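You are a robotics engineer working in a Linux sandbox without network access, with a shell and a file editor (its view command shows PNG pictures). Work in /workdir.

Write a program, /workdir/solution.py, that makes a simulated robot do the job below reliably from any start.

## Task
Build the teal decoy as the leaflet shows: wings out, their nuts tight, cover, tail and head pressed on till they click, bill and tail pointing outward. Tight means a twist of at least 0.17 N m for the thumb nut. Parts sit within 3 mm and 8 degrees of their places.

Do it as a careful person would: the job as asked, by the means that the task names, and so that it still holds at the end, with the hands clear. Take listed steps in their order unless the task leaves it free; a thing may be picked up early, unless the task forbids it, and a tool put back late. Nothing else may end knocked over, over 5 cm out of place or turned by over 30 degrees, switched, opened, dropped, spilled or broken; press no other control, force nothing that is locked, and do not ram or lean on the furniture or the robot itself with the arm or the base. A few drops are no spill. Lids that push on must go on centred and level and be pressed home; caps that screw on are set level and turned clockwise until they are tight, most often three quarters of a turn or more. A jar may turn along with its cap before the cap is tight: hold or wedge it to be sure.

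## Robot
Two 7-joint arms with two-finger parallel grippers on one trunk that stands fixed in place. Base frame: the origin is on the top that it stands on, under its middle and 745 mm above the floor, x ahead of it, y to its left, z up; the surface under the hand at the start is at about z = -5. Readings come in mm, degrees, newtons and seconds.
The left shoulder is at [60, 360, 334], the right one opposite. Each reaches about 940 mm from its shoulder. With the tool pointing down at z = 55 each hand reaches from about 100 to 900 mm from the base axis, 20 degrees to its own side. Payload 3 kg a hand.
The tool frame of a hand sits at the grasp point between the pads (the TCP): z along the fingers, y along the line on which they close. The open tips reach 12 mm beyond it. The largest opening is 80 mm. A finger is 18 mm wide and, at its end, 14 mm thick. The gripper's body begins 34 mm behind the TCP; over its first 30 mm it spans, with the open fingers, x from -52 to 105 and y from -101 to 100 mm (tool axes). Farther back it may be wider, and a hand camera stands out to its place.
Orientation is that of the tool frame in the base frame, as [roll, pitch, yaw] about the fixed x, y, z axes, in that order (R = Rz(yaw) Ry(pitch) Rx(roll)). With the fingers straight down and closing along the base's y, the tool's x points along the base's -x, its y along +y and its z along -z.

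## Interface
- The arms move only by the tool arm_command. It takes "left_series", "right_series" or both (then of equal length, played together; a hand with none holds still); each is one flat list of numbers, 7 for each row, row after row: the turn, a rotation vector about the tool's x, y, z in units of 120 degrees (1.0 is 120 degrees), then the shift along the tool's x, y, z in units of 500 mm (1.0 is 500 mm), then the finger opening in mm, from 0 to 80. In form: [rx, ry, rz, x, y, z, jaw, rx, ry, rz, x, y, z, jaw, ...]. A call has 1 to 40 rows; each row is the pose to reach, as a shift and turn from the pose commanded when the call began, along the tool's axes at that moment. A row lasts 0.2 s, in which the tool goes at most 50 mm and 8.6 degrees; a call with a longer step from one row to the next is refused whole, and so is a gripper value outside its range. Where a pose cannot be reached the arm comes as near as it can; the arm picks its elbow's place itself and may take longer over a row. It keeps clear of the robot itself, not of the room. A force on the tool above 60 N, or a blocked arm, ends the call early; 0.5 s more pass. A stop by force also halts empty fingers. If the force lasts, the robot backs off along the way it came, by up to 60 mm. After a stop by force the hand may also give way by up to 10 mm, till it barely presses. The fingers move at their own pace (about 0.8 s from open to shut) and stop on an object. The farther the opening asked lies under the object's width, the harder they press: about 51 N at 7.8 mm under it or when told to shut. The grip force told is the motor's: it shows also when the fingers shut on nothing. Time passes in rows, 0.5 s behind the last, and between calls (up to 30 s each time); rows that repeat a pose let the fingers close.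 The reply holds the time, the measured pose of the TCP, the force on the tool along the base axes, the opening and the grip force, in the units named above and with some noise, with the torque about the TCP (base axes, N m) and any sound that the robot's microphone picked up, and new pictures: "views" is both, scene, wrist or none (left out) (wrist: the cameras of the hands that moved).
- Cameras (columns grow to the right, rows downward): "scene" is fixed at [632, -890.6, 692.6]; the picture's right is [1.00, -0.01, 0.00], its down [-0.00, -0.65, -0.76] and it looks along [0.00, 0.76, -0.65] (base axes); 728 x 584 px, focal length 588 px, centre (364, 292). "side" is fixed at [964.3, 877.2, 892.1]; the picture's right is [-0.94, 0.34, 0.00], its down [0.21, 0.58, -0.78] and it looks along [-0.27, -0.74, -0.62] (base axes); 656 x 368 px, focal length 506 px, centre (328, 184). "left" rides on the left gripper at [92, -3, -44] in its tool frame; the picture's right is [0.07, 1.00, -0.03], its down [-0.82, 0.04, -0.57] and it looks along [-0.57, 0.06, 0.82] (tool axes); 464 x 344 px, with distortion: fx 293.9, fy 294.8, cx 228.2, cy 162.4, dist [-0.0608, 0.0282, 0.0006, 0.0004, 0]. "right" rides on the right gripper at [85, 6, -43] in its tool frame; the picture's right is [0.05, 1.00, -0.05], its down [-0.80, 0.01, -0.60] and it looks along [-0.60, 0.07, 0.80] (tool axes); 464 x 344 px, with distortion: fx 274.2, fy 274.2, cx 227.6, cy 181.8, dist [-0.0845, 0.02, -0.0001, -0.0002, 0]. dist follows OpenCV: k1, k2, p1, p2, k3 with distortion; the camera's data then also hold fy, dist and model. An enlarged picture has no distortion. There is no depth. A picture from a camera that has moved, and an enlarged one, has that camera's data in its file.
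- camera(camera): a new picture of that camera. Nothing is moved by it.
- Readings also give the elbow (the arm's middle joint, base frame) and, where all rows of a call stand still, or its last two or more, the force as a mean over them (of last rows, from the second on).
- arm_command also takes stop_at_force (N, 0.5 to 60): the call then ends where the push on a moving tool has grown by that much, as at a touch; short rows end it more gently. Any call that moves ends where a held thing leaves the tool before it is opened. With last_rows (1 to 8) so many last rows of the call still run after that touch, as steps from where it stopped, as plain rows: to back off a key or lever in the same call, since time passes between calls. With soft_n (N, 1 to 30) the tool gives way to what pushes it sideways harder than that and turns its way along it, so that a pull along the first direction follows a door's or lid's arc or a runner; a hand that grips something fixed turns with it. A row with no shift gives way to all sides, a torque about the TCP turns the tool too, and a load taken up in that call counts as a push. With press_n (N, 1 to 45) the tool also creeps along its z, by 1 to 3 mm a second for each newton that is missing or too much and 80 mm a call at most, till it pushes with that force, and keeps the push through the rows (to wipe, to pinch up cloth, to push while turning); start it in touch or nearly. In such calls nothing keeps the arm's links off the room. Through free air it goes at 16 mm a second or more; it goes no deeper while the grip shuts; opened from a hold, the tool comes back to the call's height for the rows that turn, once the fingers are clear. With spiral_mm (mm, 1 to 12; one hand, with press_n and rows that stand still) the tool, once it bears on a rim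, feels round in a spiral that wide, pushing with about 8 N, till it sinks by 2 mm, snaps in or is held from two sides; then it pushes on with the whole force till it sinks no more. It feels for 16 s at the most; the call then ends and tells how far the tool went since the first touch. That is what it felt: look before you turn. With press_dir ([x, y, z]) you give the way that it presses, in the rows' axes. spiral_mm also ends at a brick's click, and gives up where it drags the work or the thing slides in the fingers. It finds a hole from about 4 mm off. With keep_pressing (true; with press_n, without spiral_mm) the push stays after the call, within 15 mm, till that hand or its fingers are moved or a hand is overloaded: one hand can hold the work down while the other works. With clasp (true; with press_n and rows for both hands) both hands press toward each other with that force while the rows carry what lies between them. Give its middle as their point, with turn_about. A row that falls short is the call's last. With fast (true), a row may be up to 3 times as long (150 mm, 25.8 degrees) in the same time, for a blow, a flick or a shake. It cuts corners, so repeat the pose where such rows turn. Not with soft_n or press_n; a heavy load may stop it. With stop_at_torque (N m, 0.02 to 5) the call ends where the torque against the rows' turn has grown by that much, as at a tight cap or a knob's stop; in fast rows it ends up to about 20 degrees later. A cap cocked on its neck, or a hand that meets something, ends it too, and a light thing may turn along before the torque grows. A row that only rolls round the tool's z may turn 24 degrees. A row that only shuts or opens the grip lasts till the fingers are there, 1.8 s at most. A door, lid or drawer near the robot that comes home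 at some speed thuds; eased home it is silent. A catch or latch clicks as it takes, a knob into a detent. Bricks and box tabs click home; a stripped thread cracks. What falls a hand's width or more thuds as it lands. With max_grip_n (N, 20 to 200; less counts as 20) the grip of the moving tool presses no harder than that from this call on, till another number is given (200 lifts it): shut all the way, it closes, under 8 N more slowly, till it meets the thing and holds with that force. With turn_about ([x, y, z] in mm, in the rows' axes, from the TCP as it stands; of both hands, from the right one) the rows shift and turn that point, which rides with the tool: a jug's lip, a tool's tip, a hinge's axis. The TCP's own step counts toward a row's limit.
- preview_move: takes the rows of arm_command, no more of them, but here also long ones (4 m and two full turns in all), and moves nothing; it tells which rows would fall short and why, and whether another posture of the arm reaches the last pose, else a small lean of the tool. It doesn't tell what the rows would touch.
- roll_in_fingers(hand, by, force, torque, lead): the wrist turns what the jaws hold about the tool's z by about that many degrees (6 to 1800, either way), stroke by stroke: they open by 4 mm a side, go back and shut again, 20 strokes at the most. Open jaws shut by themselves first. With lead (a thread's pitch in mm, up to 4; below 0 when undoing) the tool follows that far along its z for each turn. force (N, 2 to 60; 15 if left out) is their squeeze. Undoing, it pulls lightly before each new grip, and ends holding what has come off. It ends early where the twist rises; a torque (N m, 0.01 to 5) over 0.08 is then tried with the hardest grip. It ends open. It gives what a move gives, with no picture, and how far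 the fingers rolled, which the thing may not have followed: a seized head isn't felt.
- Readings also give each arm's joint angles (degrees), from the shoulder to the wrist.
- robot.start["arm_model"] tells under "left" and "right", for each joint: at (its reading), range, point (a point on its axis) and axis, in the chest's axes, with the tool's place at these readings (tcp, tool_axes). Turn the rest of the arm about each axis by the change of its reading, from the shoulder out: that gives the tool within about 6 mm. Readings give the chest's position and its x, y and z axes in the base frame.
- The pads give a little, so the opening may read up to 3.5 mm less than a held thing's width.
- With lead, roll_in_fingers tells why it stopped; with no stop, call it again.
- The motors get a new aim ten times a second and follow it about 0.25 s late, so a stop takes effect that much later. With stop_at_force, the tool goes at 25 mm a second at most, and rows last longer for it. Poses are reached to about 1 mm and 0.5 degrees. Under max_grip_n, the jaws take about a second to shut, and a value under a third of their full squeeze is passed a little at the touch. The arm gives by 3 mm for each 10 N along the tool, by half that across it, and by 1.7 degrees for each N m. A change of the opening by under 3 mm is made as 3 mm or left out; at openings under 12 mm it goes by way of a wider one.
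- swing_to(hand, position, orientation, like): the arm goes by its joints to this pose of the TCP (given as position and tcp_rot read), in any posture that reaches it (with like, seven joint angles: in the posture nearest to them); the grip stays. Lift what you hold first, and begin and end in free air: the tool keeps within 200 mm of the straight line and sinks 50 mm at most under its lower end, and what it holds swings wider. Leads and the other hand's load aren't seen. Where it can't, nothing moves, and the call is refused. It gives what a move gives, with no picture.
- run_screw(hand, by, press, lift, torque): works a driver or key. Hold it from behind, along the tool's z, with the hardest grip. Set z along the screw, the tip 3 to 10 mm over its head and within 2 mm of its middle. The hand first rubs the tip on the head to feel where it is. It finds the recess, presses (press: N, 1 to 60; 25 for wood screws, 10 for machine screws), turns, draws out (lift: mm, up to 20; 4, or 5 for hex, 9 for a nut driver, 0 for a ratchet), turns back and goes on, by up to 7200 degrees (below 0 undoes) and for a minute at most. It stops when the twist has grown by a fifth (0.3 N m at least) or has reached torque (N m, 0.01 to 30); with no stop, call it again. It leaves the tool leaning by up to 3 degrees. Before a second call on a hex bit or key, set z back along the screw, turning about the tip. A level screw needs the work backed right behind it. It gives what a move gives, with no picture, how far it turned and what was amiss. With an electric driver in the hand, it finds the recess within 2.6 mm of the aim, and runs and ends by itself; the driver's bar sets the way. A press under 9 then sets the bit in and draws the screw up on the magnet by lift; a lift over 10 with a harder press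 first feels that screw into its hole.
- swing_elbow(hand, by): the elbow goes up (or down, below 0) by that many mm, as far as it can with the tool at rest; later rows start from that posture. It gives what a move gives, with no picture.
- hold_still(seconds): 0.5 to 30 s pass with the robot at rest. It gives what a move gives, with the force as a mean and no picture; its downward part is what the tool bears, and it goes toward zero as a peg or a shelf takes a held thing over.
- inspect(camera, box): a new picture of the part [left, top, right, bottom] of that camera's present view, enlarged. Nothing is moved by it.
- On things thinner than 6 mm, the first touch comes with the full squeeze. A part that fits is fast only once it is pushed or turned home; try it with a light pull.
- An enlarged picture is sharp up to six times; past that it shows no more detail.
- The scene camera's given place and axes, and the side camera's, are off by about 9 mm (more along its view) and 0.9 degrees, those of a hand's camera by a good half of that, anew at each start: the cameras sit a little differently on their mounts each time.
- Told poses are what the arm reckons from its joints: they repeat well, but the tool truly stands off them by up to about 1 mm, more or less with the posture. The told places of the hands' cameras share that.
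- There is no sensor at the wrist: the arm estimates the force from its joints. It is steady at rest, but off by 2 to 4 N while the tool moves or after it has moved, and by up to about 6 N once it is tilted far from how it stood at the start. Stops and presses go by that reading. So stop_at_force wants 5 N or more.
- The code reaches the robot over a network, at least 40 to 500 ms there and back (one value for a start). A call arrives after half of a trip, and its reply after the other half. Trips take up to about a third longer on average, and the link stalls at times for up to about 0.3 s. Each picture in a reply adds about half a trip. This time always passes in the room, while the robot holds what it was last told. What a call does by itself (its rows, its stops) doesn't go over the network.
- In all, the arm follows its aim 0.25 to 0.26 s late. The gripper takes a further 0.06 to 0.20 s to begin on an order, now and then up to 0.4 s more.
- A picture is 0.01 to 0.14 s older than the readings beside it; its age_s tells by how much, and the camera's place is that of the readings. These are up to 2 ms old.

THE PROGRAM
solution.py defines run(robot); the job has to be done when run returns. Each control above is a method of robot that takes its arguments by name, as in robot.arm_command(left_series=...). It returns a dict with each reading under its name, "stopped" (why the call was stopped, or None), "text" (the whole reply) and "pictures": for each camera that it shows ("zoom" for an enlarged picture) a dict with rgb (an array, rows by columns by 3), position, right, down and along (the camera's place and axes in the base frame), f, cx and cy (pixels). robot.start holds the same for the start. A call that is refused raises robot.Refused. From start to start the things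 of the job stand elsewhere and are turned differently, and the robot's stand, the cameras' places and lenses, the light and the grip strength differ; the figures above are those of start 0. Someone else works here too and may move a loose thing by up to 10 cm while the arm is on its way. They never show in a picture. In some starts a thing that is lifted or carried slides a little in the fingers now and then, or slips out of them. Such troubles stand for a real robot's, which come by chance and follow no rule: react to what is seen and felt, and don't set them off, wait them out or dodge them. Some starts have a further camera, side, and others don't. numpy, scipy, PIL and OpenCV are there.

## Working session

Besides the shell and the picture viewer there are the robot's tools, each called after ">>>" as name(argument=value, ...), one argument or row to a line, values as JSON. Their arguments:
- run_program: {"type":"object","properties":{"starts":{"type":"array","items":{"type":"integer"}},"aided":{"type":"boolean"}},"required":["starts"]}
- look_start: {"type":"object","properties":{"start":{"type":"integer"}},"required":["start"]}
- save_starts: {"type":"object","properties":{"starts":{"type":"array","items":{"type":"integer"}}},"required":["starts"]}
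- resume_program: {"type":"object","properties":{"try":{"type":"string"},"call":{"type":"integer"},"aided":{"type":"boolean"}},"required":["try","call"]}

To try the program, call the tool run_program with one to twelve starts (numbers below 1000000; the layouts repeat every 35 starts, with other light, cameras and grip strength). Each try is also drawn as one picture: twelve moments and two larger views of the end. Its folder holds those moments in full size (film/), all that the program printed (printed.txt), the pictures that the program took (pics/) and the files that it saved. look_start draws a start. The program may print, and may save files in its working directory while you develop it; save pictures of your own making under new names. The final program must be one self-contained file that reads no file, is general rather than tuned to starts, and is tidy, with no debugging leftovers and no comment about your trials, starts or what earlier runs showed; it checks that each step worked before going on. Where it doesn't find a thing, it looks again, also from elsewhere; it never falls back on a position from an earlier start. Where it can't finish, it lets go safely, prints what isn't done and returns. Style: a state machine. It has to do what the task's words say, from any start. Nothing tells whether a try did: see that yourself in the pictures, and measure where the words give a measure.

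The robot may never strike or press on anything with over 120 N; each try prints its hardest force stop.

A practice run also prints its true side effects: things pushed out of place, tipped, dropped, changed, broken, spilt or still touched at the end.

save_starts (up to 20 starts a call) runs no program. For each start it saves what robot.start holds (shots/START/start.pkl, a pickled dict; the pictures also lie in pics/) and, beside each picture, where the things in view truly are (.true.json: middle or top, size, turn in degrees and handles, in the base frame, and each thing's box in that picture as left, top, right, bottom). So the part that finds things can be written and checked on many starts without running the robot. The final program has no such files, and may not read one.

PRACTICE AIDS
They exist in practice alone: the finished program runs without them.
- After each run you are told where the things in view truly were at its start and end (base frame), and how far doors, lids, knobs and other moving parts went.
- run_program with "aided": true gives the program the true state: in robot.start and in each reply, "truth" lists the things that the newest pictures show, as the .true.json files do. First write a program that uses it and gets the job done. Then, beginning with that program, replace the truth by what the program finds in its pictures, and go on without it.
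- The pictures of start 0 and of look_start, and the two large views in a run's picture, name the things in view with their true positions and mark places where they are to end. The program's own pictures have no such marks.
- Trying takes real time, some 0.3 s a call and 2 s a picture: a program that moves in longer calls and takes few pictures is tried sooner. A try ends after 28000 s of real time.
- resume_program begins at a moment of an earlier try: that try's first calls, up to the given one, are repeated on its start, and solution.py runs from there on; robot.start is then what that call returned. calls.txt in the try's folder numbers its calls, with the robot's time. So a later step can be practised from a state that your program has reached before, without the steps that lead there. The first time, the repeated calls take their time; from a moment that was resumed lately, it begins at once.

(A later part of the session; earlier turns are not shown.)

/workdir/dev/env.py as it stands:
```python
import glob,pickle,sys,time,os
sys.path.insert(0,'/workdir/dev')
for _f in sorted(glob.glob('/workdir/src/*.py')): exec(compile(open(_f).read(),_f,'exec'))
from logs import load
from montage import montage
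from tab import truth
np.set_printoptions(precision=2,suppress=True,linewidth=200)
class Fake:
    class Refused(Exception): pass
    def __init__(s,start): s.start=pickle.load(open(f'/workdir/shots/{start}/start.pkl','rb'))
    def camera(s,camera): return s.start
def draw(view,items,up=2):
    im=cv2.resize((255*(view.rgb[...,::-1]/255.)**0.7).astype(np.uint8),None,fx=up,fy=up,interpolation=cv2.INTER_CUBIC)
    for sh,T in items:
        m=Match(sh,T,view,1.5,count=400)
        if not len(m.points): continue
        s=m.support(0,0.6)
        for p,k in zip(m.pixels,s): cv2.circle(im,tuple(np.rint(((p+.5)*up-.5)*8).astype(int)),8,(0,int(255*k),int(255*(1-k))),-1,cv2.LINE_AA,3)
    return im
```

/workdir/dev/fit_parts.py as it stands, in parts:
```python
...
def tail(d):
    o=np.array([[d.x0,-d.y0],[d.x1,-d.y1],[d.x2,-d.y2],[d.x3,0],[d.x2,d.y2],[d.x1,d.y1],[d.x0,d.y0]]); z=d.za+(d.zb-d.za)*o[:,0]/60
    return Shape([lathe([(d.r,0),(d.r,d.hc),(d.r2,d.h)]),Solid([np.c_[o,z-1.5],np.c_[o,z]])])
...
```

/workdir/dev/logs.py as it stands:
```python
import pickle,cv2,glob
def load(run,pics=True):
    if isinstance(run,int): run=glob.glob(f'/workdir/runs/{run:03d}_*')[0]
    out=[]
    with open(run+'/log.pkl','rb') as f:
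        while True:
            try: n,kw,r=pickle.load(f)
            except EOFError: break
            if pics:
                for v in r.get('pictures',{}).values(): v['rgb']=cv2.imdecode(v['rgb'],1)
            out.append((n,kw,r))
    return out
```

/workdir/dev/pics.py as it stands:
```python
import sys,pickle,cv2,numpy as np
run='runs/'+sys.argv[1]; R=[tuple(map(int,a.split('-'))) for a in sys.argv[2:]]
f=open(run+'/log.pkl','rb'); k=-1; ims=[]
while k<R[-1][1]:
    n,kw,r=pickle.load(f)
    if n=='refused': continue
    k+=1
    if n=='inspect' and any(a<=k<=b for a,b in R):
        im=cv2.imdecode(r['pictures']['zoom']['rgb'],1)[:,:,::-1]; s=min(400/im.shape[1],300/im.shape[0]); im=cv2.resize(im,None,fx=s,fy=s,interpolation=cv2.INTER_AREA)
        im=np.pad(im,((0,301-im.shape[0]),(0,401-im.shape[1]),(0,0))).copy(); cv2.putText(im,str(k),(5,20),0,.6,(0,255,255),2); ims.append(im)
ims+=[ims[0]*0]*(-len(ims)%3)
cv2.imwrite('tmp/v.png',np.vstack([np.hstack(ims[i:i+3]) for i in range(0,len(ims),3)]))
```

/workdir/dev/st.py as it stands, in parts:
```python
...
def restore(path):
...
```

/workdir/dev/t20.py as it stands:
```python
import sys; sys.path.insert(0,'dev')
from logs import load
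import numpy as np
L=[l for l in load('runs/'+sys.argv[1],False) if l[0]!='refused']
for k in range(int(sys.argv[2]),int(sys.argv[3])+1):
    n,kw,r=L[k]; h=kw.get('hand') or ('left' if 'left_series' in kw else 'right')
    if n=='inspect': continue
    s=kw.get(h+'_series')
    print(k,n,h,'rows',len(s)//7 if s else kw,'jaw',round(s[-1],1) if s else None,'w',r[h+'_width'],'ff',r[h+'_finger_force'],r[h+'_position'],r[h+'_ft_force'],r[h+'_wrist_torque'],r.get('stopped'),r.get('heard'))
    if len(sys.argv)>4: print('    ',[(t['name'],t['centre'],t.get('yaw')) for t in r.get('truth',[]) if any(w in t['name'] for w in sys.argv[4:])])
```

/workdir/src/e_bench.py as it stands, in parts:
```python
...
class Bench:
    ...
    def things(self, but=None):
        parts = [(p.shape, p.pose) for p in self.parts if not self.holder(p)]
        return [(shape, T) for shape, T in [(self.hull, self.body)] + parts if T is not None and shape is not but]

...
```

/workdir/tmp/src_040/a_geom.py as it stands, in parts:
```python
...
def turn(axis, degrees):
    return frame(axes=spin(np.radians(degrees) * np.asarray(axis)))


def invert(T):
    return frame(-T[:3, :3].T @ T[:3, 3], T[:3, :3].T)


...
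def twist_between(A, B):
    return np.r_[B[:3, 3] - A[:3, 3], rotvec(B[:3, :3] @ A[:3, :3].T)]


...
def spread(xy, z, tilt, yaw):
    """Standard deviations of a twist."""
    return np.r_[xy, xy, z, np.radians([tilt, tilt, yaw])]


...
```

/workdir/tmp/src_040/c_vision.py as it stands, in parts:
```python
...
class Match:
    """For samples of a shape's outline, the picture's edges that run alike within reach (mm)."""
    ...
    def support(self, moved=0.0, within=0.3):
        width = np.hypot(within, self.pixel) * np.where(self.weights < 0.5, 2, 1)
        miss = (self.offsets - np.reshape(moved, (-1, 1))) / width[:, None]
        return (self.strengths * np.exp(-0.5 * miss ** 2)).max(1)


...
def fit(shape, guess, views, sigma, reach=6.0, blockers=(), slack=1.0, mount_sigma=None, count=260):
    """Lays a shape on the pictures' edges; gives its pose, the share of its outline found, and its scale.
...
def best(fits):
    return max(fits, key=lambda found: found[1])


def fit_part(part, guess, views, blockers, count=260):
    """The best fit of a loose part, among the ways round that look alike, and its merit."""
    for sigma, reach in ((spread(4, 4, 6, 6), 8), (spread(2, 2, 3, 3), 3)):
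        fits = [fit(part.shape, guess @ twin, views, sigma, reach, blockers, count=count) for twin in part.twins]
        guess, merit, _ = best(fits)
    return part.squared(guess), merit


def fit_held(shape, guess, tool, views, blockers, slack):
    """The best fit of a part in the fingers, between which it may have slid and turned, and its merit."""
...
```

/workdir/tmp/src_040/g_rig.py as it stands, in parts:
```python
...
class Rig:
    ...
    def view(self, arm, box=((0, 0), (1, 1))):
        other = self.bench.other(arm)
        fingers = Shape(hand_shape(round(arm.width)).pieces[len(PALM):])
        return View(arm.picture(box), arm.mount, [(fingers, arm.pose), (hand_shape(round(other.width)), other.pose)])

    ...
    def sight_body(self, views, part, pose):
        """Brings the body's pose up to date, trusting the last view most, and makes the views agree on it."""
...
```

>>> run_program(
  starts=[263,304,276,305,298,292,278,296],
)

```text
start 263: the program ran to its end; ended at 1783 s after 499 calls; force stops 0; side effects: none; picture: runs/046_start263/film.png
truly, at the start (base frame, mm): teal decoy body middle [476.0, 86.0, 39.0], turned 92.0 degrees; decoy battery pack middle [653.0, 225.0, 32.0], turned 167.0 degrees; wing motor middle [682.0, 472.0, 14.0], turned 98.0 degrees; remote receiver middle [644.0, 268.0, 22.0], turned -123.0 degrees; decoy wing middle [576.0, -267.0, 9.0], turned -84.0 degrees; decoy wing middle [548.0, -139.0, 9.0], turned 85.0 degrees; back cover middle [577.0, 362.0, 16.0], turned 15.0 degrees; thumb nut middle [719.0, -164.0, -1.0], turned 3.0 degrees; thumb nut middle [720.0, -286.0, -1.0], turned -38.0 degrees; decoy tail middle [470.0, 402.0, 19.0], turned 71.0 degrees; decoy head middle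 [488.0, 272.0, 22.0], turned -14.0 degrees; orange parts board middle [559.0, 338.0, -2.0], turned 79.0 degrees; wing board middle [582.0, -187.0, 1.0], turned 103.0 degrees; decoy leaflet middle [203.0, -2.0, 125.0], turned 86.0 degrees
truly, at the end (base frame, mm): teal decoy body middle [476.0, 86.0, 39.0], turned 85.0 degrees; decoy battery pack middle [473.0, 60.0, 44.0], turned 85.0 degrees; wing motor middle [477.0, 94.0, 49.0], turned 85.0 degrees; remote receiver middle [479.0, 122.0, 54.0], turned -95.0 degrees; decoy wing middle [364.0, 96.0, 68.0], turned 84.0 degrees; decoy wing middle [587.0, 74.0, 68.0], turned 84.0 degrees; back cover middle [476.0, 87.0, 65.0], turned -95.0 degrees; thumb nut middle [517.0, 74.0, 82.0], turned -9.0 degrees; thumb nut middle [433.0, 82.0, 82.0], turned 39.0 degrees; decoy tail middle [486.0, 192.0, 69.0], turned 85.0 degrees; decoy head middle [466.0, -15.0, 85.0], turned 85.0 degrees; orange t-shirt middle [493.0, 749.0, 20.0], its own corners (two of the hem, then the upper outer ends) [[548.0, 625.0, -6.0], [502.0, 848.0, -6.0], [401.0, 736.0, -4.0], [456.0, 668.0, -7.0]], the middle of its top edge [414.0, 768.0, 5.0], 18% lying open; orange parts board middle [559.0, 338.0, -2.0], turned 79.0 degrees
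truly, parts that move: brown card box inner wall turns from 90 (shut) to 0 (open) degrees: -0 at the start, -0 to -0 on the way, -0 at the end
troubles 1 | The decoy is built. | real 1976 cpu 209 MB 427

start 304: the program ran to its end; ended at 1613 s after 453 calls; force stops 0; side effects: none; picture: runs/046_start304/film.png
truly, at the start (base frame, mm): teal decoy body middle [602.0, -12.0, 44.0], turned 172.0 degrees; decoy battery pack middle [651.0, 367.0, 36.0], turned -179.0 degrees; wing motor middle [697.0, 230.0, 30.0], turned 112.0 degrees; remote receiver middle [726.0, 275.0, 25.0], turned 112.0 degrees; decoy wing middle [715.0, -377.0, 10.0], turned -53.0 degrees; decoy wing middle [555.0, -262.0, 17.0], turned -168.0 degrees; back cover middle [612.0, 307.0, 20.0], turned 74.0 degrees; thumb nut middle [570.0, -377.0, 17.0], turned 161.0 degrees; thumb nut middle [719.0, -205.0, 4.0], turned 72.0 degrees; decoy tail middle [493.0, 313.0, 23.0], turned 45.0 degrees; decoy head middle [532.0, 217.0, 39.0], turned -88.0 degrees; orange parts board middle [603.0, 286.0, 3.0], turned 97.0 degrees; wing board middle [587.0, -289.0, 7.0], turned 99.0 degrees
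truly, at the end (base frame, mm): teal decoy body middle [599.0, -12.0, 44.0], turned 159.0 degrees; decoy battery pack middle [623.0, -22.0, 49.0], turned 160.0 degrees; wing motor middle [591.0, -10.0, 54.0], turned 160.0 degrees; remote receiver middle [565.0, 1.0, 59.0], turned 159.0 degrees; decoy wing middle [558.0, -116.0, 73.0], turned 158.0 degrees; decoy wing middle [638.0, 92.0, 73.0], turned 159.0 degrees; back cover middle [598.0, -12.0, 70.0], turned 159.0 degrees; thumb nut middle [591.0, -55.0, 87.0], turned 9.0 degrees; thumb nut middle [620.0, 24.0, 87.0], turned 132.0 degrees; decoy tail middle [498.0, 25.0, 74.0], turned 161.0 degrees; decoy head middle [692.0, -48.0, 90.0], turned 159.0 degrees; orange t-shirt middle [548.0, 641.0, 25.0], its own corners (two of the hem, then the upper outer ends) [[593.0, 514.0, -1.0], [565.0, 740.0, -1.0], [455.0, 636.0, 1.0], [504.0, 564.0, -2.0]], the middle of its top edge [470.0, 667.0, 10.0], 18% lying open; wing board middle [590.0, -293.0, 7.0], turned 100.0 degrees; orange parts board middle [603.0, 286.0, 3.0], turned 97.0 degrees
troubles 1 | The decoy is built. | real 1796 cpu 135 MB 381

start 276: the program ran to its end; ended at 1683 s after 472 calls; force stops 0; side effects: none; picture: runs/046_start276/film.png
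truly, at the start (base frame, mm): teal decoy body middle [487.0, -5.0, 44.0], turned -63.0 degrees; decoy battery pack middle [715.0, 206.0, 24.0], turned 106.0 degrees; wing motor middle [641.0, 289.0, 31.0], turned 147.0 degrees; remote receiver middle [603.0, 198.0, 26.0], turned -160.0 degrees; decoy wing middle [578.0, -372.0, 8.0], turned -34.0 degrees; decoy wing middle [604.0, -229.0, 14.0], turned -154.0 degrees; back cover middle [563.0, 272.0, 20.0], turned -46.0 degrees; thumb nut middle [687.0, -301.0, 15.0], turned -1.0 degrees; thumb nut middle [736.0, -378.0, 4.0], turned 2.0 degrees; decoy tail middle [466.0, 337.0, 24.0], turned -144.0 degrees; decoy head middle [465.0, 180.0, 24.0], turned -49.0 degrees; orange parts board middle [564.0, 285.0, 3.0], turned 93.0 degrees; wing board middle [606.0, -278.0, 5.0], turned 77.0 degrees
truly, at the end (base frame, mm): teal decoy body middle [476.0, 9.0, 44.0], turned -89.0 degrees; decoy battery pack middle [476.0, 36.0, 49.0], turned 91.0 degrees; wing motor middle [476.0, 1.0, 54.0], turned 91.0 degrees; remote receiver middle [476.0, -27.0, 59.0], turned 91.0 degrees; decoy wing middle [589.0, 10.0, 73.0], turned -90.0 degrees; decoy wing middle [363.0, 10.0, 73.0], turned -91.0 degrees; back cover middle [476.0, 8.0, 71.0], turned -89.0 degrees; thumb nut middle [519.0, 18.0, 87.0], turned 66.0 degrees; thumb nut middle [434.0, 16.0, 87.0], turned -101.0 degrees; decoy tail middle [478.0, -99.0, 74.0], turned -89.0 degrees; decoy head middle [475.0, 111.0, 90.0], turned -88.0 degrees; orange t-shirt middle [510.0, 665.0, 24.0], its own corners (two of the hem, then the upper outer ends) [[562.0, 540.0, -2.0], [522.0, 764.0, -2.0], [418.0, 655.0, 0.0], [471.0, 586.0, -2.0]], the middle of its top edge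 [431.0, 686.0, 9.0], 18% lying open; orange parts board middle [564.0, 285.0, 3.0], turned 93.0 degrees; wing board middle [606.0, -278.0, 5.0], turned 77.0 degrees
troubles 2 | The decoy is built. | real 1901 cpu 101 MB 371

start 305: the program ran to its end; ended at 2081 s after 588 calls; force stops 0; side effects: none; picture: runs/046_start305/film.png
truly, at the start (base frame, mm): teal decoy body middle [529.0, 39.0, 47.0], turned -172.0 degrees; decoy battery pack middle [676.0, 353.0, 26.0], turned 169.0 degrees; wing motor middle [590.0, 195.0, 32.0], turned -109.0 degrees; remote receiver middle [604.0, 224.0, 27.0], turned 67.0 degrees; decoy wing middle [531.0, -330.0, 18.0], turned 144.0 degrees; decoy wing middle [496.0, -178.0, 18.0], turned -107.0 degrees; back cover middle [537.0, 274.0, 21.0], turned -107.0 degrees; thumb nut middle [704.0, -253.0, 10.0], turned 137.0 degrees; thumb nut middle [625.0, -287.0, 18.0], turned -50.0 degrees; decoy tail middle [423.0, 306.0, 25.0], turned 178.0 degrees; decoy head middle [513.0, 152.0, 16.0], turned -180.0 degrees; orange parts board middle [524.0, 286.0, 3.0], turned 92.0 degrees; wing board middle [553.0, -235.0, 7.0], turned 102.0 degrees
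truly, at the end (base frame, mm): teal decoy body middle [525.0, 39.0, 47.0], turned -176.0 degrees; decoy battery pack middle [553.0, 41.0, 52.0], turned -176.0 degrees; wing motor middle [516.0, 38.0, 58.0], turned -175.0 degrees; remote receiver middle [486.0, 36.0, 63.0], turned 4.0 degrees; decoy wing middle [533.0, -79.0, 78.0], turned -177.0 degrees; decoy wing middle [517.0, 158.0, 78.0], turned -177.0 degrees; back cover middle [524.0, 39.0, 75.0], turned -176.0 degrees; thumb nut middle [529.0, 85.0, 93.0], turned -176.0 degrees; thumb nut middle [536.0, -5.0, 93.0], turned 105.0 degrees; decoy tail middle [375.0, 428.0, 13.0], turned 173.0 degrees; decoy head middle [372.0, -339.0, 16.0], turned 91.0 degrees; orange t-shirt middle [464.0, 665.0, 25.0], its own corners (two of the hem, then the upper outer ends) [[518.0, 541.0, -1.0], [474.0, 765.0, -1.0], [372.0, 654.0, 1.0], [426.0, 585.0, -2.0]], the middle of its top edge [385.0, 685.0, 10.0], 18% lying open; orange parts board middle [524.0, 286.0, 3.0], turned 92.0 degrees; wing board middle [553.0, -235.0, 7.0], turned 102.0 degrees
troubles 12 | [584 arm_command] stopped in row 27 (left hand): the force on the tool changed by as much as was asked; the commanded pose now lies on the row's line, as far along as the tool got | real 2365 cpu 261 MB 378

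start 298: the program ran to its end; ended at 1568 s after 449 calls; force stops 0; side effects: none; picture: runs/046_start298/film.png
truly, at the start (base frame, mm): teal decoy body middle [476.0, 86.0, 39.0], turned 92.0 degrees; decoy battery pack middle [653.0, 225.0, 32.0], turned 167.0 degrees; wing motor middle [682.0, 472.0, 14.0], turned 98.0 degrees; remote receiver middle [644.0, 268.0, 22.0], turned -123.0 degrees; decoy wing middle [576.0, -267.0, 9.0], turned -84.0 degrees; decoy wing middle [548.0, -139.0, 9.0], turned 85.0 degrees; back cover middle [577.0, 362.0, 16.0], turned 15.0 degrees; thumb nut middle [717.0, -164.0, 3.0], turned 33.0 degrees; thumb nut middle [720.0, -286.0, -1.0], turned -38.0 degrees; decoy tail middle [470.0, 402.0, 19.0], turned 71.0 degrees; decoy head middle [488.0, 273.0, 22.0], turned -14.0 degrees; wing board middle [582.0, -187.0, 1.0], turned 103.0 degrees; orange parts board middle [559.0, 338.0, -2.0], turned 79.0 degrees; decoy leaflet middle [203.0, -2.0, 125.0], turned 86.0 degrees; orange t-shirt middle [493.0, 749.0, 20.0], its own corners (two of the hem, then the upper outer ends) [[548.0, 625.0, -6.0], [502.0, 848.0, -6.0], [401.0, 736.0, -4.0], [456.0, 668.0, -7.0]], the middle of its top edge [414.0, 768.0, 5.0], 18% lying open
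truly, at the end (base frame, mm): teal decoy body middle [475.0, 86.0, 39.0], turned 92.0 degrees; decoy battery pack middle [476.0, 59.0, 44.0], turned 92.0 degrees; wing motor middle [476.0, 94.0, 49.0], turned 92.0 degrees; remote receiver middle [475.0, 122.0, 54.0], turned -88.0 degrees; decoy wing middle [364.0, 83.0, 68.0], turned 91.0 degrees; decoy wing middle [587.0, 88.0, 68.0], turned 91.0 degrees; back cover middle [475.0, 86.0, 65.0], turned -88.0 degrees; thumb nut middle [518.0, 79.0, 82.0], turned 57.0 degrees; thumb nut middle [434.0, 77.0, 82.0], turned 51.0 degrees; decoy tail middle [472.0, 193.0, 69.0], turned 92.0 degrees; decoy head middle [478.0, -15.0, 85.0], turned 92.0 degrees; orange t-shirt middle [493.0, 749.0, 20.0], its own corners (two of the hem, then the upper outer ends) [[548.0, 625.0, -6.0], [502.0, 848.0, -6.0], [401.0, 736.0, -4.0], [456.0, 668.0, -7.0]], the middle of its top edge [414.0, 768.0, 5.0], 18% lying open; orange parts board middle [559.0, 338.0, -2.0], turned 79.0 degrees
troubles 0 | The decoy is built. | real 1784 cpu 172 MB 385

start 292: the program ran to its end; ended at 1595 s after 427 calls; force stops 0; side effects: none; picture: runs/046_start292/film.png
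truly, at the start (base frame, mm): teal decoy body middle [590.0, 81.0, 49.0], turned 96.0 degrees; decoy battery pack middle [639.0, 303.0, 40.0], turned 65.0 degrees; wing motor middle [547.0, 444.0, 35.0], turned -153.0 degrees; remote receiver middle [689.0, 391.0, 18.0], turned 167.0 degrees; decoy wing middle [619.0, -297.0, 13.0], turned -161.0 degrees; decoy wing middle [563.0, -135.0, 18.0], turned -87.0 degrees; back cover middle [558.0, 342.0, 24.0], turned -42.0 degrees; thumb nut middle [723.0, -159.0, 18.0], turned -100.0 degrees; thumb nut middle [732.0, -306.0, 11.0], turned -32.0 degrees; decoy tail middle [443.0, 397.0, 27.0], turned 155.0 degrees; decoy head middle [475.0, 315.0, 44.0], turned 89.0 degrees; orange parts board middle [548.0, 365.0, 6.0], turned 99.0 degrees; wing board middle [607.0, -206.0, 8.0], turned 98.0 degrees; decoy leaflet middle [201.0, -60.0, 133.0], turned 91.0 degrees
truly, at the end (base frame, mm): teal decoy body middle [589.0, 75.0, 49.0], turned 91.0 degrees; decoy battery pack middle [590.0, 47.0, 54.0], turned 91.0 degrees; wing motor middle [589.0, 84.0, 60.0], turned 91.0 degrees; remote receiver middle [588.0, 114.0, 65.0], turned 91.0 degrees; decoy wing middle [472.0, 73.0, 80.0], turned 91.0 degrees; decoy wing middle [707.0, 77.0, 80.0], turned 91.0 degrees; back cover middle [589.0, 76.0, 77.0], turned 91.0 degrees; thumb nut middle [545.0, 66.0, 94.0], turned -117.0 degrees; thumb nut middle [634.0, 68.0, 94.0], turned 87.0 degrees; decoy tail middle [587.0, 188.0, 80.0], turned 91.0 degrees; decoy head middle [592.0, -30.0, 97.0], turned 91.0 degrees; orange t-shirt middle [456.0, 717.0, 27.0], its own corners (two of the hem, then the upper outer ends) [[519.0, 596.0, 2.0], [460.0, 816.0, 1.0], [366.0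, 699.0, 4.0], [424.0, 634.0, 1.0]], the middle of its top edge [376.0, 731.0, 13.0], 18% lying open; orange parts board middle [548.0, 365.0, 6.0], turned 99.0 degrees
troubles 0 | The decoy is built. | real 1808 cpu 144 MB 377

start 278: the program ran to its end; ended at 1568 s after 503 calls; force stops 0; side effects: none; picture: runs/046_start278/film.png
truly, at the start (base frame, mm): teal decoy body middle [544.0, 29.0, 41.0], turned -158.0 degrees; decoy battery pack middle [684.0, 252.0, 34.0], turned -162.0 degrees; wing motor middle [648.0, 403.0, 28.0], turned -31.0 degrees; remote receiver middle [684.0, 425.0, 10.0], turned -178.0 degrees; decoy wing middle [588.0, -310.0, 12.0], turned 165.0 degrees; decoy wing middle [515.0, -170.0, 10.0], turned -85.0 degrees; back cover middle [581.0, 335.0, 17.0], turned 137.0 degrees; thumb nut middle [742.0, -197.0, 12.0], turned -39.0 degrees; thumb nut middle [725.0, -115.0, 12.0], turned -120.0 degrees; decoy tail middle [469.0, 355.0, 21.0], turned -51.0 degrees; decoy head middle [501.0, 236.0, 37.0], turned -164.0 degrees; orange parts board middle [562.0, 315.0, -1.0], turned 102.0 degrees; wing board middle [616.0, -228.0, 2.0], turned 102.0 degrees; decoy leaflet middle [204.0, -51.0, 125.0], turned 91.0 degrees; orange t-shirt middle [483.0, 686.0, 20.0], its own corners (two of the hem, then the upper outer ends) [[540.0, 564.0, -6.0], [490.0, 786.0, -6.0], [391.0, 672.0, -3.0], [447.0, 605.0, -6.0]], the middle of its top edge [403.0, 703.0, 6.0], 18% lying open
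truly, at the end (base frame, mm): teal decoy body middle [545.0, 29.0, 41.0], turned -159.0 degrees; decoy battery pack middle [570.0, 39.0, 45.0], turned 21.0 degrees; wing motor middle [537.0, 26.0, 51.0], turned -158.0 degrees; remote receiver middle [510.0, 15.0, 56.0], turned 21.0 degrees; decoy wing middle [585.0, -77.0, 70.0], turned -159.0 degrees; decoy wing middle [504.0, 136.0, 70.0], turned -159.0 degrees; back cover middle [544.0, 29.0, 68.0], turned 21.0 degrees; thumb nut middle [567.0, -8.0, 84.0], turned 148.0 degrees; thumb nut middle [536.0, 72.0, 84.0], turned -162.0 degrees; decoy tail middle [443.0, -11.0, 71.0], turned -158.0 degrees; decoy head middle [640.0, 66.0, 87.0], turned -159.0 degrees; orange t-shirt middle [483.0, 686.0, 20.0], its own corners (two of the hem, then the upper outer ends) [[540.0, 564.0, -6.0], [490.0, 786.0, -6.0], [391.0, 672.0, -3.0], [447.0, 605.0, -6.0]], the middle of its top edge [403.0, 703.0, 6.0], 18% lying open; orange parts board middle [562.0, 315.0, -1.0], turned 102.0 degrees
troubles 1 | The decoy is built. | real 1696 cpu 112 MB 383

start 296: the program ran to its end; ended at 1608 s after 434 calls; force stops 0; side effects: none; picture: runs/046_start296/film.png
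truly, at the start (base frame, mm): teal decoy body middle [556.0, 59.0, 40.0], turned 8.0 degrees; decoy battery pack middle [662.0, 472.0, 32.0], turned -117.0 degrees; wing motor middle [662.0, 364.0, 26.0], turned 34.0 degrees; remote receiver middle [585.0, 415.0, 21.0], turned 53.0 degrees; decoy wing middle [528.0, -315.0, 6.0], turned 124.0 degrees; decoy wing middle [497.0, -162.0, 11.0], turned 97.0 degrees; back cover middle [499.0, 226.0, 3.0], turned -163.0 degrees; thumb nut middle [684.0, -140.0, -2.0], turned -142.0 degrees; thumb nut middle [647.0, -299.0, 11.0], turned -171.0 degrees; decoy tail middle [488.0, 438.0, 19.0], turned -38.0 degrees; decoy head middle [462.0, 349.0, 21.0], turned 98.0 degrees; orange parts board middle [568.0, 387.0, -3.0], turned 85.0 degrees; wing board middle [542.0, -212.0, 0.0], turned 94.0 degrees
truly, at the end (base frame, mm): teal decoy body middle [555.0, 59.0, 40.0], turned 3.0 degrees; decoy battery pack middle [528.0, 57.0, 45.0], turned 3.0 degrees; wing motor middle [564.0, 59.0, 51.0], turned 3.0 degrees; remote receiver middle [593.0, 60.0, 56.0], turned -177.0 degrees; decoy wing middle [550.0, 176.0, 71.0], turned 2.0 degrees; decoy wing middle [561.0, -59.0, 71.0], turned 3.0 degrees; back cover middle [556.0, 59.0, 68.0], turned -177.0 degrees; thumb nut middle [549.0, 14.0, 85.0], turned 127.0 degrees; thumb nut middle [545.0, 103.0, 85.0], turned -110.0 degrees; decoy tail middle [668.0, 65.0, 71.0], turned 3.0 degrees; decoy head middle [449.0, 53.0, 88.0], turned 3.0 degrees; orange parts board middle [568.0, 388.0, -3.0], turned 85.0 degrees; orange t-shirt middle [493.0, 754.0, 18.0], its own corners (two of the hem, then the upper outer ends) [[548.0, 630.0, -8.0], [503.0, 853.0, -8.0], [401.0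, 742.0, -6.0], [456.0, 674.0, -8.0]], the middle of its top edge [414.0, 773.0, 4.0], 18% lying open
truly, parts that move: brown card box inner wall turns from 90 (shut) to 0 (open) degrees: -0 at the start, -0 to -0 on the way, -0 at the end; brown card box wall top turns from 90 (shut) to 0 (open) degrees: -0 at the start, -0 to -0 on the way, -0 at the end; brown card box back wall turns from 90 (shut) to 0 (open) degrees: -0 at the start, -0 to -0 on the way, -0 at the end; brown card box front wall turns from 90 (shut) to 0 (open) degrees: -0 at the start, -0 to -0 on the way, -0 at the end
troubles 0 | The decoy is built. | real 1833 cpu 116 MB 379
```

```bash
cd /workdir && python3 dev/sum.py 046 | grep -v tighten | cut -c1-150; awk '/EXAMINE tail/{f=1} f' runs/046_start305/out.txt | grep -v "found \|body merit\|body anew" | cut -c1-130 | head -60
```

```text
== 046_start263
  cal 0.69 found 0.41 exam 0.67 last 0.64 body 0.49 held 0.63 check 0.55 | handovers 2 asides 1 shoves 0 doubtful 0 presses 1 screws 2
   HAND_OVER head  #415 t=1559 -> the head slipped out of the left hand
== 046_start276
  cal 0.67 found 0.56 exam 0.71 last 0.69 body 0.10 held 0.57 check 0.58 | handovers 1 asides 0 shoves 0 doubtful 0 presses 1 screws 2
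   CHECK right nut  #288 t=925 -> the body is not where it was
   CHECK right nut  #318 t=1050 -> the body is not where it was
== 046_start278
  cal 0.68 found 0.49 exam 0.69 last 0.66 body 0.49 held 0.58 check 0.63 | handovers 0 asides 2 shoves 0 doubtful 0 presses 1 screws 2
   ALIGN left wing  #252 t=618 -> the left wing slipped out of the right hand
== 046_start292
  cal 0.68 found 0.33 exam 0.68 last 0.61 body 0.48 held 0.64 check 0.53 | handovers 0 asides 1 shoves 0 doubtful 1 presses 1 screws 2
== 046_start296
  cal 0.68 found 0.49 exam 0.72 last 0.68 body 0.51 held 0.65 check 0.63 | handovers 1 asides 0 shoves 0 doubtful 0 presses 1 screws 2
== 046_start298
  cal 0.67 found 0.31 exam 0.68 last 0.62 body 0.51 held 0.59 check 0.53 | handovers 1 asides 1 shoves 0 doubtful 0 presses 1 screws 2
== 046_start304
  cal 0.70 found 0.56 exam 0.72 last 0.66 body 0.07 held 0.63 check 0.58 | handovers 0 asides 1 shoves 0 doubtful 0 presses 1 screws 2
   CHECK left nut  #333 t=1256 -> the body is not where it was
== 046_start305
  cal 0.70 found 0.26 exam 0.68 last 0.13 body 0.32 held 0.45 check 0.58 | handovers 0 asides 3 shoves 0 doubtful 2 presses 1 screws 2
   PICK cover  #143 t=350 -> the cover is not where it was
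   ALIGN tail  #473 t=1592 -> the tail has slid in the fingers
   PLAN tail  #492 t=1684 -> there is no way to go on with the tail in the hand
   PLAN tail  #502 t=1739 -> there is no way to go on with the tail in the hand
   PLAN tail  #512 t=1779 -> there is no way to go on with the tail in the hand
   PLAN tail  #522 t=1819 -> there is no way to go on with the tail in the hand
   PLAN tail  #532 t=1859 -> there is no way to go on with the tail in the hand
   PLAN tail  #542 t=1898 -> there is no way to go on with the tail in the hand
   PLAN tail  #552 t=1938 -> there is no way to go on with the tail in the hand
   PLAN tail  #562 t=1978 -> there is no way to go on with the tail in the hand
   PLAN tail  #572 t=2018 -> there is no way to go on with the tail in the hand
   PLAN tail  #582 t=2057 -> there is no way to go on with the tail in the hand
EXAMINE tail  #463 t=1571
   examined 0.73 [423.91 306.29  24.06] 0.2
PLAN tail  #467 t=1580
   plan False [('left', 1.0, 5.7, 0), ('left', 1.0, 4.3, 0)]
PICK tail  #467 t=1580
   last look 0.70 [-0.66 -1.08 -0.12  0.07 -0.03 -0.06]
   took 30.9 31.8 [-1.2  3.   0.7] [0.78 0.27]
   lifted [ 0.4  0.1 -0.6]
ALIGN tail  #473 t=1592
   held merit - 0.45 [-11.85   1.05  -8.12  -2.     4.61   5.98]
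Trouble: the tail has slid in the fingers
RECOVER tail  #480 t=1613
PLAN tail  #492 t=1684
Trouble: there is no way to go on with the tail in the hand
RECOVER tail  #492 t=1684
PLAN tail  #502 t=1739
Trouble: there is no way to go on with the tail in the hand
RECOVER tail  #502 t=1739
PLAN tail  #512 t=1779
Trouble: there is no way to go on with the tail in the hand
RECOVER tail  #512 t=1779
PLAN tail  #522 t=1819
Trouble: there is no way to go on with the tail in the hand
RECOVER tail  #522 t=1819
PLAN tail  #532 t=1859
Trouble: there is no way to go on with the tail in the hand
RECOVER tail  #532 t=1859
PLAN tail  #542 t=1898
Trouble: there is no way to go on with the tail in the hand
RECOVER tail  #542 t=1898
PLAN tail  #552 t=1938
Trouble: there is no way to go on with the tail in the hand
RECOVER tail  #552 t=1938
PLAN tail  #562 t=1978
Trouble: there is no way to go on with the tail in the hand
RECOVER tail  #562 t=1978
PLAN tail  #572 t=2018
Trouble: there is no way to go on with the tail in the hand
RECOVER tail  #572 t=2018
PLAN tail  #582 t=2057
Trouble: there is no way to go on with the tail in the hand
GIVE_UP tail  #582 t=2057
Not done: tail, head
      [584 arm_command] stopped in row 27 (left hand): the force on the tool changed by as much as was asked; the commanded pose n
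```

```bash
cd /workdir && python3 dev/pics.py 046_start305 473-480 && python3 dev/t20.py 046_start305 470 481 | cut -c1-170; python3 dev/t20.py 046_start305 582 588 | cut -c1-170; ls runs/046_start305 | grep -E "state_(4[6-9])"
```

```text
470 arm_command left rows 1 jaw 43.5 w 44.0 ff 0.0 [448.3, 304.6, 70.0] [-0.9, 2.9, 0.5] [-0.34, -0.09, 0.16] None None
471 arm_command left rows 12 jaw 43.5 w 44.0 ff 0.0 [447.0, 304.3, 25.4] [-1.3, 3.2, 0.6] [-0.36, -0.14, 0.26] None None
472 arm_command left rows 3 jaw 0.0 w 30.9 ff 52.8 [446.9, 304.3, 25.5] [-1.2, 3.0, 0.7] [-0.37, -0.13, 0.26] None None
473 arm_command left rows 2 jaw 0.0 w 30.9 ff 52.9 [447.1, 304.6, 69.8] [-0.8, 3.1, 0.1] [-0.31, -0.23, -0.13] None None
474 arm_command left rows 14 jaw 0.0 w 30.8 ff 52.7 [433.9, 32.0, 119.9] [-1.0, 3.2, 0.5] [-0.23, -0.16, -0.02] None None
475 arm_command right rows 34 jaw 80.0 w 80.1 ff 0.0 [596.8, -49.7, 276.7] [-0.4, -2.0, 0.2] [0.03, -0.05, -0.31] None None
476 arm_command right rows 11 jaw 80.0 w 80.1 ff 0.0 [614.1, 22.3, 273.3] [-1.6, -1.5, 0.4] [0.13, -0.11, -0.09] None None
478 arm_command right rows 23 jaw 80.0 w 80.1 ff 0.0 [432.1, -141.7, 305.1] [-0.6, 0.6, 0.1] [0.13, -0.01, -0.02] None None
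481 arm_command left rows 15 jaw 0.0 w 30.8 ff 52.5 [429.1, 329.0, 261.0] [-0.9, 2.0, -0.4] [-0.12, -0.38, 0.14] None None
583 arm_command left rows 9 jaw 0.0 w 30.8 ff 52.5 [398.3, 425.2, 138.3] [-0.1, 3.4, 1.1] [-0.13, -0.34, 0.18] None None
584 arm_command left rows 29 jaw 0.0 w 30.8 ff 53.0 [398.3, 425.2, 14.0] [-0.6, 2.1, 0.6] [-0.1, -0.34, 0.04] stopped in row 27 (left hand): the force on the tool changed
585 arm_command left rows 3 jaw 37.8 w 37.7 ff 0.1 [398.3, 425.2, 14.0] [-1.1, 1.9, 0.9] [-0.09, -0.43, 0.04] None None
586 arm_command left rows 2 jaw 37.8 w 37.7 ff 0.1 [397.8, 425.0, 59.0] [-1.7, 2.7, 0.7] [-0.3, -0.24, -0.12] None None
587 arm_command left rows 14 jaw 37.8 w 37.7 ff 0.1 [471.2, 540.6, 299.9] [-0.3, 2.0, 1.0] [-0.13, -0.11, -0.1] None None
588 arm_command right rows 30 jaw 80.0 w 80.1 ff 0.1 [468.9, -539.8, 299.7] [-2.0, 0.2, 1.7] [0.08, -0.22, 0.07] None None
state_463.pkl
```

View /workdir/tmp/v.png

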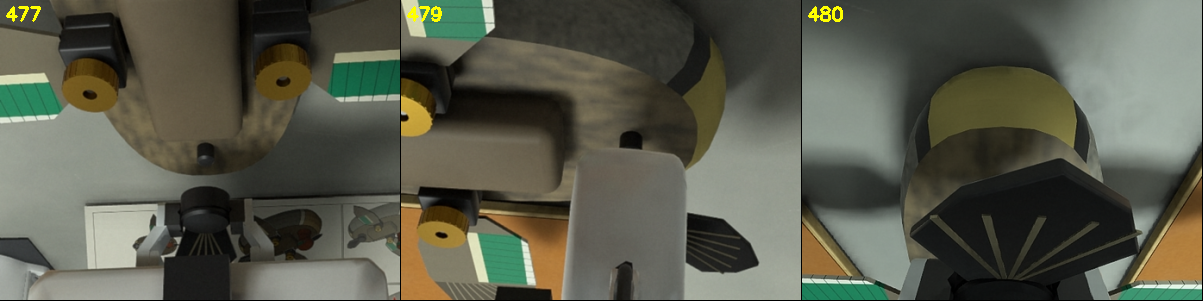

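```bash
cd /workdir && grep -n "body merit\|body anew\|^CHECK\|^ALIGN\|^RECOVER\|^TIGHTEN\|check " runs/046_start305/out.txt | awk -F: '{print $2}' | tail -42 | head -22 | cut -c1-140; grep -n "DEV" src/g_rig.py | cut -c1-200
```

```text
   check 0.76 [-0.07  0.08 -0.32  0.72 -0.19 -0.56]
TIGHTEN right nut  #357 t=1069
CHECK right nut  #376 t=1156
   body merit 0.68 [-0.39 -2.34 -0.47  0.    0.02 -1.48]
   body merit 0.65 [-0.4   0.57  0.39  0.02  0.   -0.07]
   check 0.77 [-0.19  0.14 -0.84  0.77 -0.12 -0.7 ]
ALIGN left nut  #409 t=1258
   body merit 0.63 [ 0.92 -1.59  0.   -0.01  0.   -0.13]
   body merit 0.65 [-0.95  0.95 -0.5  -0.01  0.01  0.12]
CHECK left nut  #428 t=1431
   body merit 0.63 [ 0.03  0.78  0.13 -0.    0.01  0.17]
   body merit 0.65 [-0.63  0.58  0.17  0.01 -0.01  0.01]
   check 0.74 [-0.03  0.04  0.36 -0.14  0.71  0.39]
TIGHTEN left nut  #432 t=1440
CHECK left nut  #459 t=1562
   body merit 0.58 [-2.4   1.17 -0.3  -0.   -0.   -1.55]
   body merit 0.69 [-0.12  0.18  0.12 -0.03 -0.01  0.2 ]
   check 0.72 [ 0.23 -0.17 -0.68  0.02  0.24  1.02]
ALIGN tail  #473 t=1592
   body merit 0.59 [-0.8   1.35  0.44  0.01  0.01 -0.15]
   body merit 0.64 [ 1.59  0.17  0.28  0.02  0.   -0.2 ]
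   body merit 0.32 [-0.1  -0.8  -0.   -0.    0.    0.65]
102:            print('   body merit %.2f' % merit, twist_between(bench.body, T) * [1, 1, 1, 57, 57, 57])  # DEV
123:        print('   held merit - %.2f' % merit, twist_between(invert(arm.pose) @ guess, invert(arm.pose) @ T) * [1, 1, 1, 57, 57, 57])  # DEV
137:        print('   check %.2f' % merit, min((twist_between(np.eye(4), invert(bench.body @ g) @ T) * [1, 1, 1, 57, 57, 57] for g in part.goals), key=np.linalg.norm))  # DEV
150:            print('   took', arm.width, '%.1f' % grasp.width, arm.force, np.array(gap(arm.pose, target)))  # DEV
162:        print('   lifted', arm.force - tare)  # DEV
183:            print('   eased', arm.width)  # DEV
206:            print('   short %.1f' % short, arm.force, twist_between(target, arm.pose)[:3])  # DEV
```

```bash
cd /workdir && cat dev/logs.py | head -20; cat > dev/t66.py <<'EOF'
from st import *
job,b,_=restore('runs/046_start305/state_463.pkl'); A={a.name:a for a in b.arms}; tail=b.parts[8]
f=open('runs/046_start305/log.pkl','rb'); k=-1; V={}; tool={}
while k<480:
    n,kw,r=pickle.load(f)
    if n=='refused': continue
    k+=1
    if k<460: continue
    b.arms[0].readings.update({a:v for a,v in r.items() if a!='pictures'}); tool[k]=A['left'].pose
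    if n=='inspect':
        p=r['pictures']['zoom']; p['rgb']=cv2.imdecode(p['rgb'],1); arm=A[kw['camera']]; arm.picture=lambda box,p=p:p; V[k]=job.rig.view(arm)
T0,m=fit_part(tail,tail.pose,[V[465],V[467]],b.things(tail.shape)); print(m)
T1=fit(tail.shape,T0,[V[469]],spread(1.5,.3,.2,1),4,b.things(tail.shape))[0]
guess=tool[480]@invert(tool[472])@T1; A['left'].part=tail
views=[V[477],V[479],V[480]]; job.rig.sight_body(views,tail,guess)
def rel(T): return twist_between(np.eye(4),invert(guess)@T)*[1,1,1,57,57,57]
if __name__=='__main__':
    T,m,_=fit(tail.shape,guess,views,spread(1,1,.7,.7),3,b.things(),.3); print('as taken',round(m,2),rel(T))
    R=[]
    for a in range(-15,16,5):
        T,m,_=fit(tail.shape,guess@turn(Z,a),views,spread(2,2,3,3),3,b.things(),.3); R.append((T,m))
        print(a,round(m,2),rel(T),[(len(M.points),round(float(M.support(0,.6).mean()),2)) for M in [Match(tail.shape,T,v,1.5,b.things()) for v in views]])
    Tf,m=fit_held(tail.shape,guess,tool[480],views,b.things(),.3); print('fit_held',round(m,2),rel(Tf))
    ims=[draw(v,[(tail.shape,best(R)[0])],1) for v in views]
    cv2.imwrite('tmp/v.png',np.hstack([cv2.resize(i,None,fx=340/i.shape[0],fy=340/i.shape[0],interpolation=cv2.INTER_AREA) for i in ims]))
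EOF
python3 dev/t66.py
```

```text
import pickle,cv2,glob
def load(run,pics=True):
    if isinstance(run,int): run=glob.glob(f'/workdir/runs/{run:03d}_*')[0]
    out=[]
    with open(run+'/log.pkl','rb') as f:
        while True:
            try: n,kw,r=pickle.load(f)
            except EOFError: break
            if pics:
                for v in r.get('pictures',{}).values(): v['rgb']=cv2.imdecode(v['rgb'],1)
            out.append((n,kw,r))
    return out
0.7329106182723589
   body merit 0.59 [-0.8   1.35  0.44  0.01  0.01 -0.15]
   body merit 0.64 [ 1.59  0.17  0.28  0.02  0.   -0.2 ]
   body merit 0.32 [-0.1  -0.8  -0.   -0.    0.    0.65]
as taken 0.38 [ 0.26 -1.91 -0.22 -0.08 -0.83 -0.61]
-15 0.32 [ -0.25  -2.35  -0.49  -1.69   1.33 -10.04] [(97, 0.57), (36, 0.55), (147, 0.19)]
-10 0.39 [-0.44 -1.19 -0.58  1.49  0.87 -6.34] [(94, 0.55), (41, 0.65), (142, 0.26)]
-5 0.4 [ 0.97 -2.   -0.59 -0.08 -1.1  -2.43] [(91, 0.59), (46, 0.37), (140, 0.42)]
0 0.4 [ 0.98 -2.13 -0.62 -0.24 -1.23 -1.97] [(93, 0.58), (46, 0.35), (140, 0.42)]
5 0.28 [ 0.06 -2.28 -0.51 -0.92  0.9   4.8 ] [(104, 0.58), (46, 0.01), (137, 0.21)]
10 0.26 [ 0.22 -2.15 -0.54 -0.37  0.35 12.87] [(100, 0.59), (48, 0.01), (139, 0.17)]
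15 0.27 [ 0.72 -2.24 -0.58 -0.77 -0.21 19.1 ] [(97, 0.58), (53, 0.08), (138, 0.19)]
fit_held 0.45 [-11.97  -0.87   8.1   -1.89  -4.61  -6.01]
```

View /workdir/tmp/v.png

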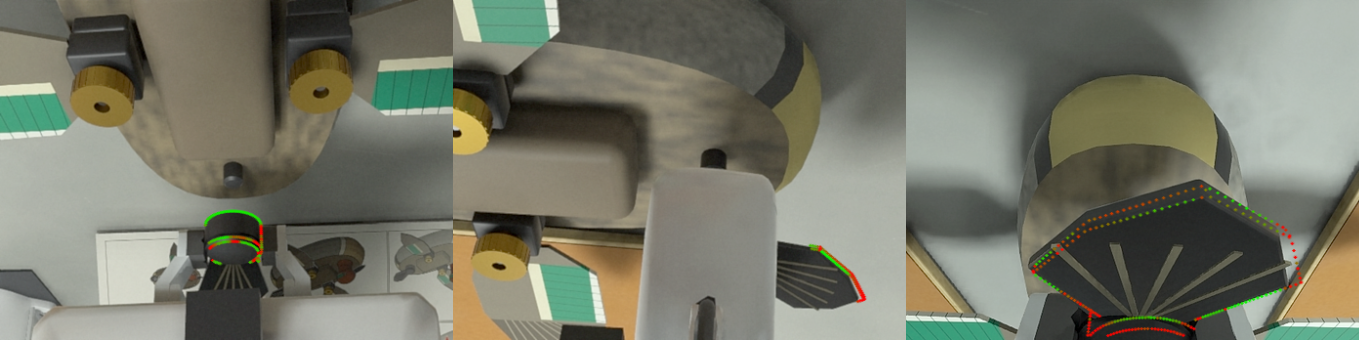

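```bash
cd /workdir && cat > dev/t67.py <<'EOF'
from t66 import *
ims=[draw(V[469],[(tail.shape,T1)],1),draw(V[480],[],1)[330:,200:800]]
for sl in (0.3,1,1.5,3):
    Tf,m=fit_held(tail.shape,guess,tool[480],views,b.things(),sl); print('slack',sl,round(m,2),rel(Tf))
for name,vs in (('own',views[2:]),('others',views[:2])):
    Tf,m=fit_held(tail.shape,guess,tool[480],vs,b.things(),.3); print(name,round(m,2),rel(Tf))
    if name=='own': ims.append(draw(V[480],[(tail.shape,Tf)],1)[330:,200:800])
cv2.imwrite('tmp/v.png',np.hstack([cv2.resize(i,None,fx=330/i.shape[0],fy=330/i.shape[0],interpolation=cv2.INTER_AREA) for i in ims]))
EOF
python3 dev/t67.py | tail -6
```

```text
slack 0.3 0.45 [-11.97  -0.87   8.1   -1.89  -4.61  -6.01]
slack 1 0.49 [-1.26 -0.45 -0.4  -0.18  0.23 -4.55]
slack 1.5 0.53 [-0.74 -0.52 -0.   -0.79  0.75 -4.72]
slack 3 0.53 [-0.65 -0.47 -0.07 -0.79  0.73 -4.81]
own 0.58 [-2.4  -0.13 12.43 -7.29 -5.98 -8.43]
others 0.54 [-1.08 -2.17  0.01 -0.95  0.98 -5.93]
```

View /workdir/tmp/v.png

```text
read_image /workdir/tmp/v.png failed: ret.returncode=1, ret.stderr=b'convert: the picture is 10120x330 pixels; each side may be at most 4096\n'
```

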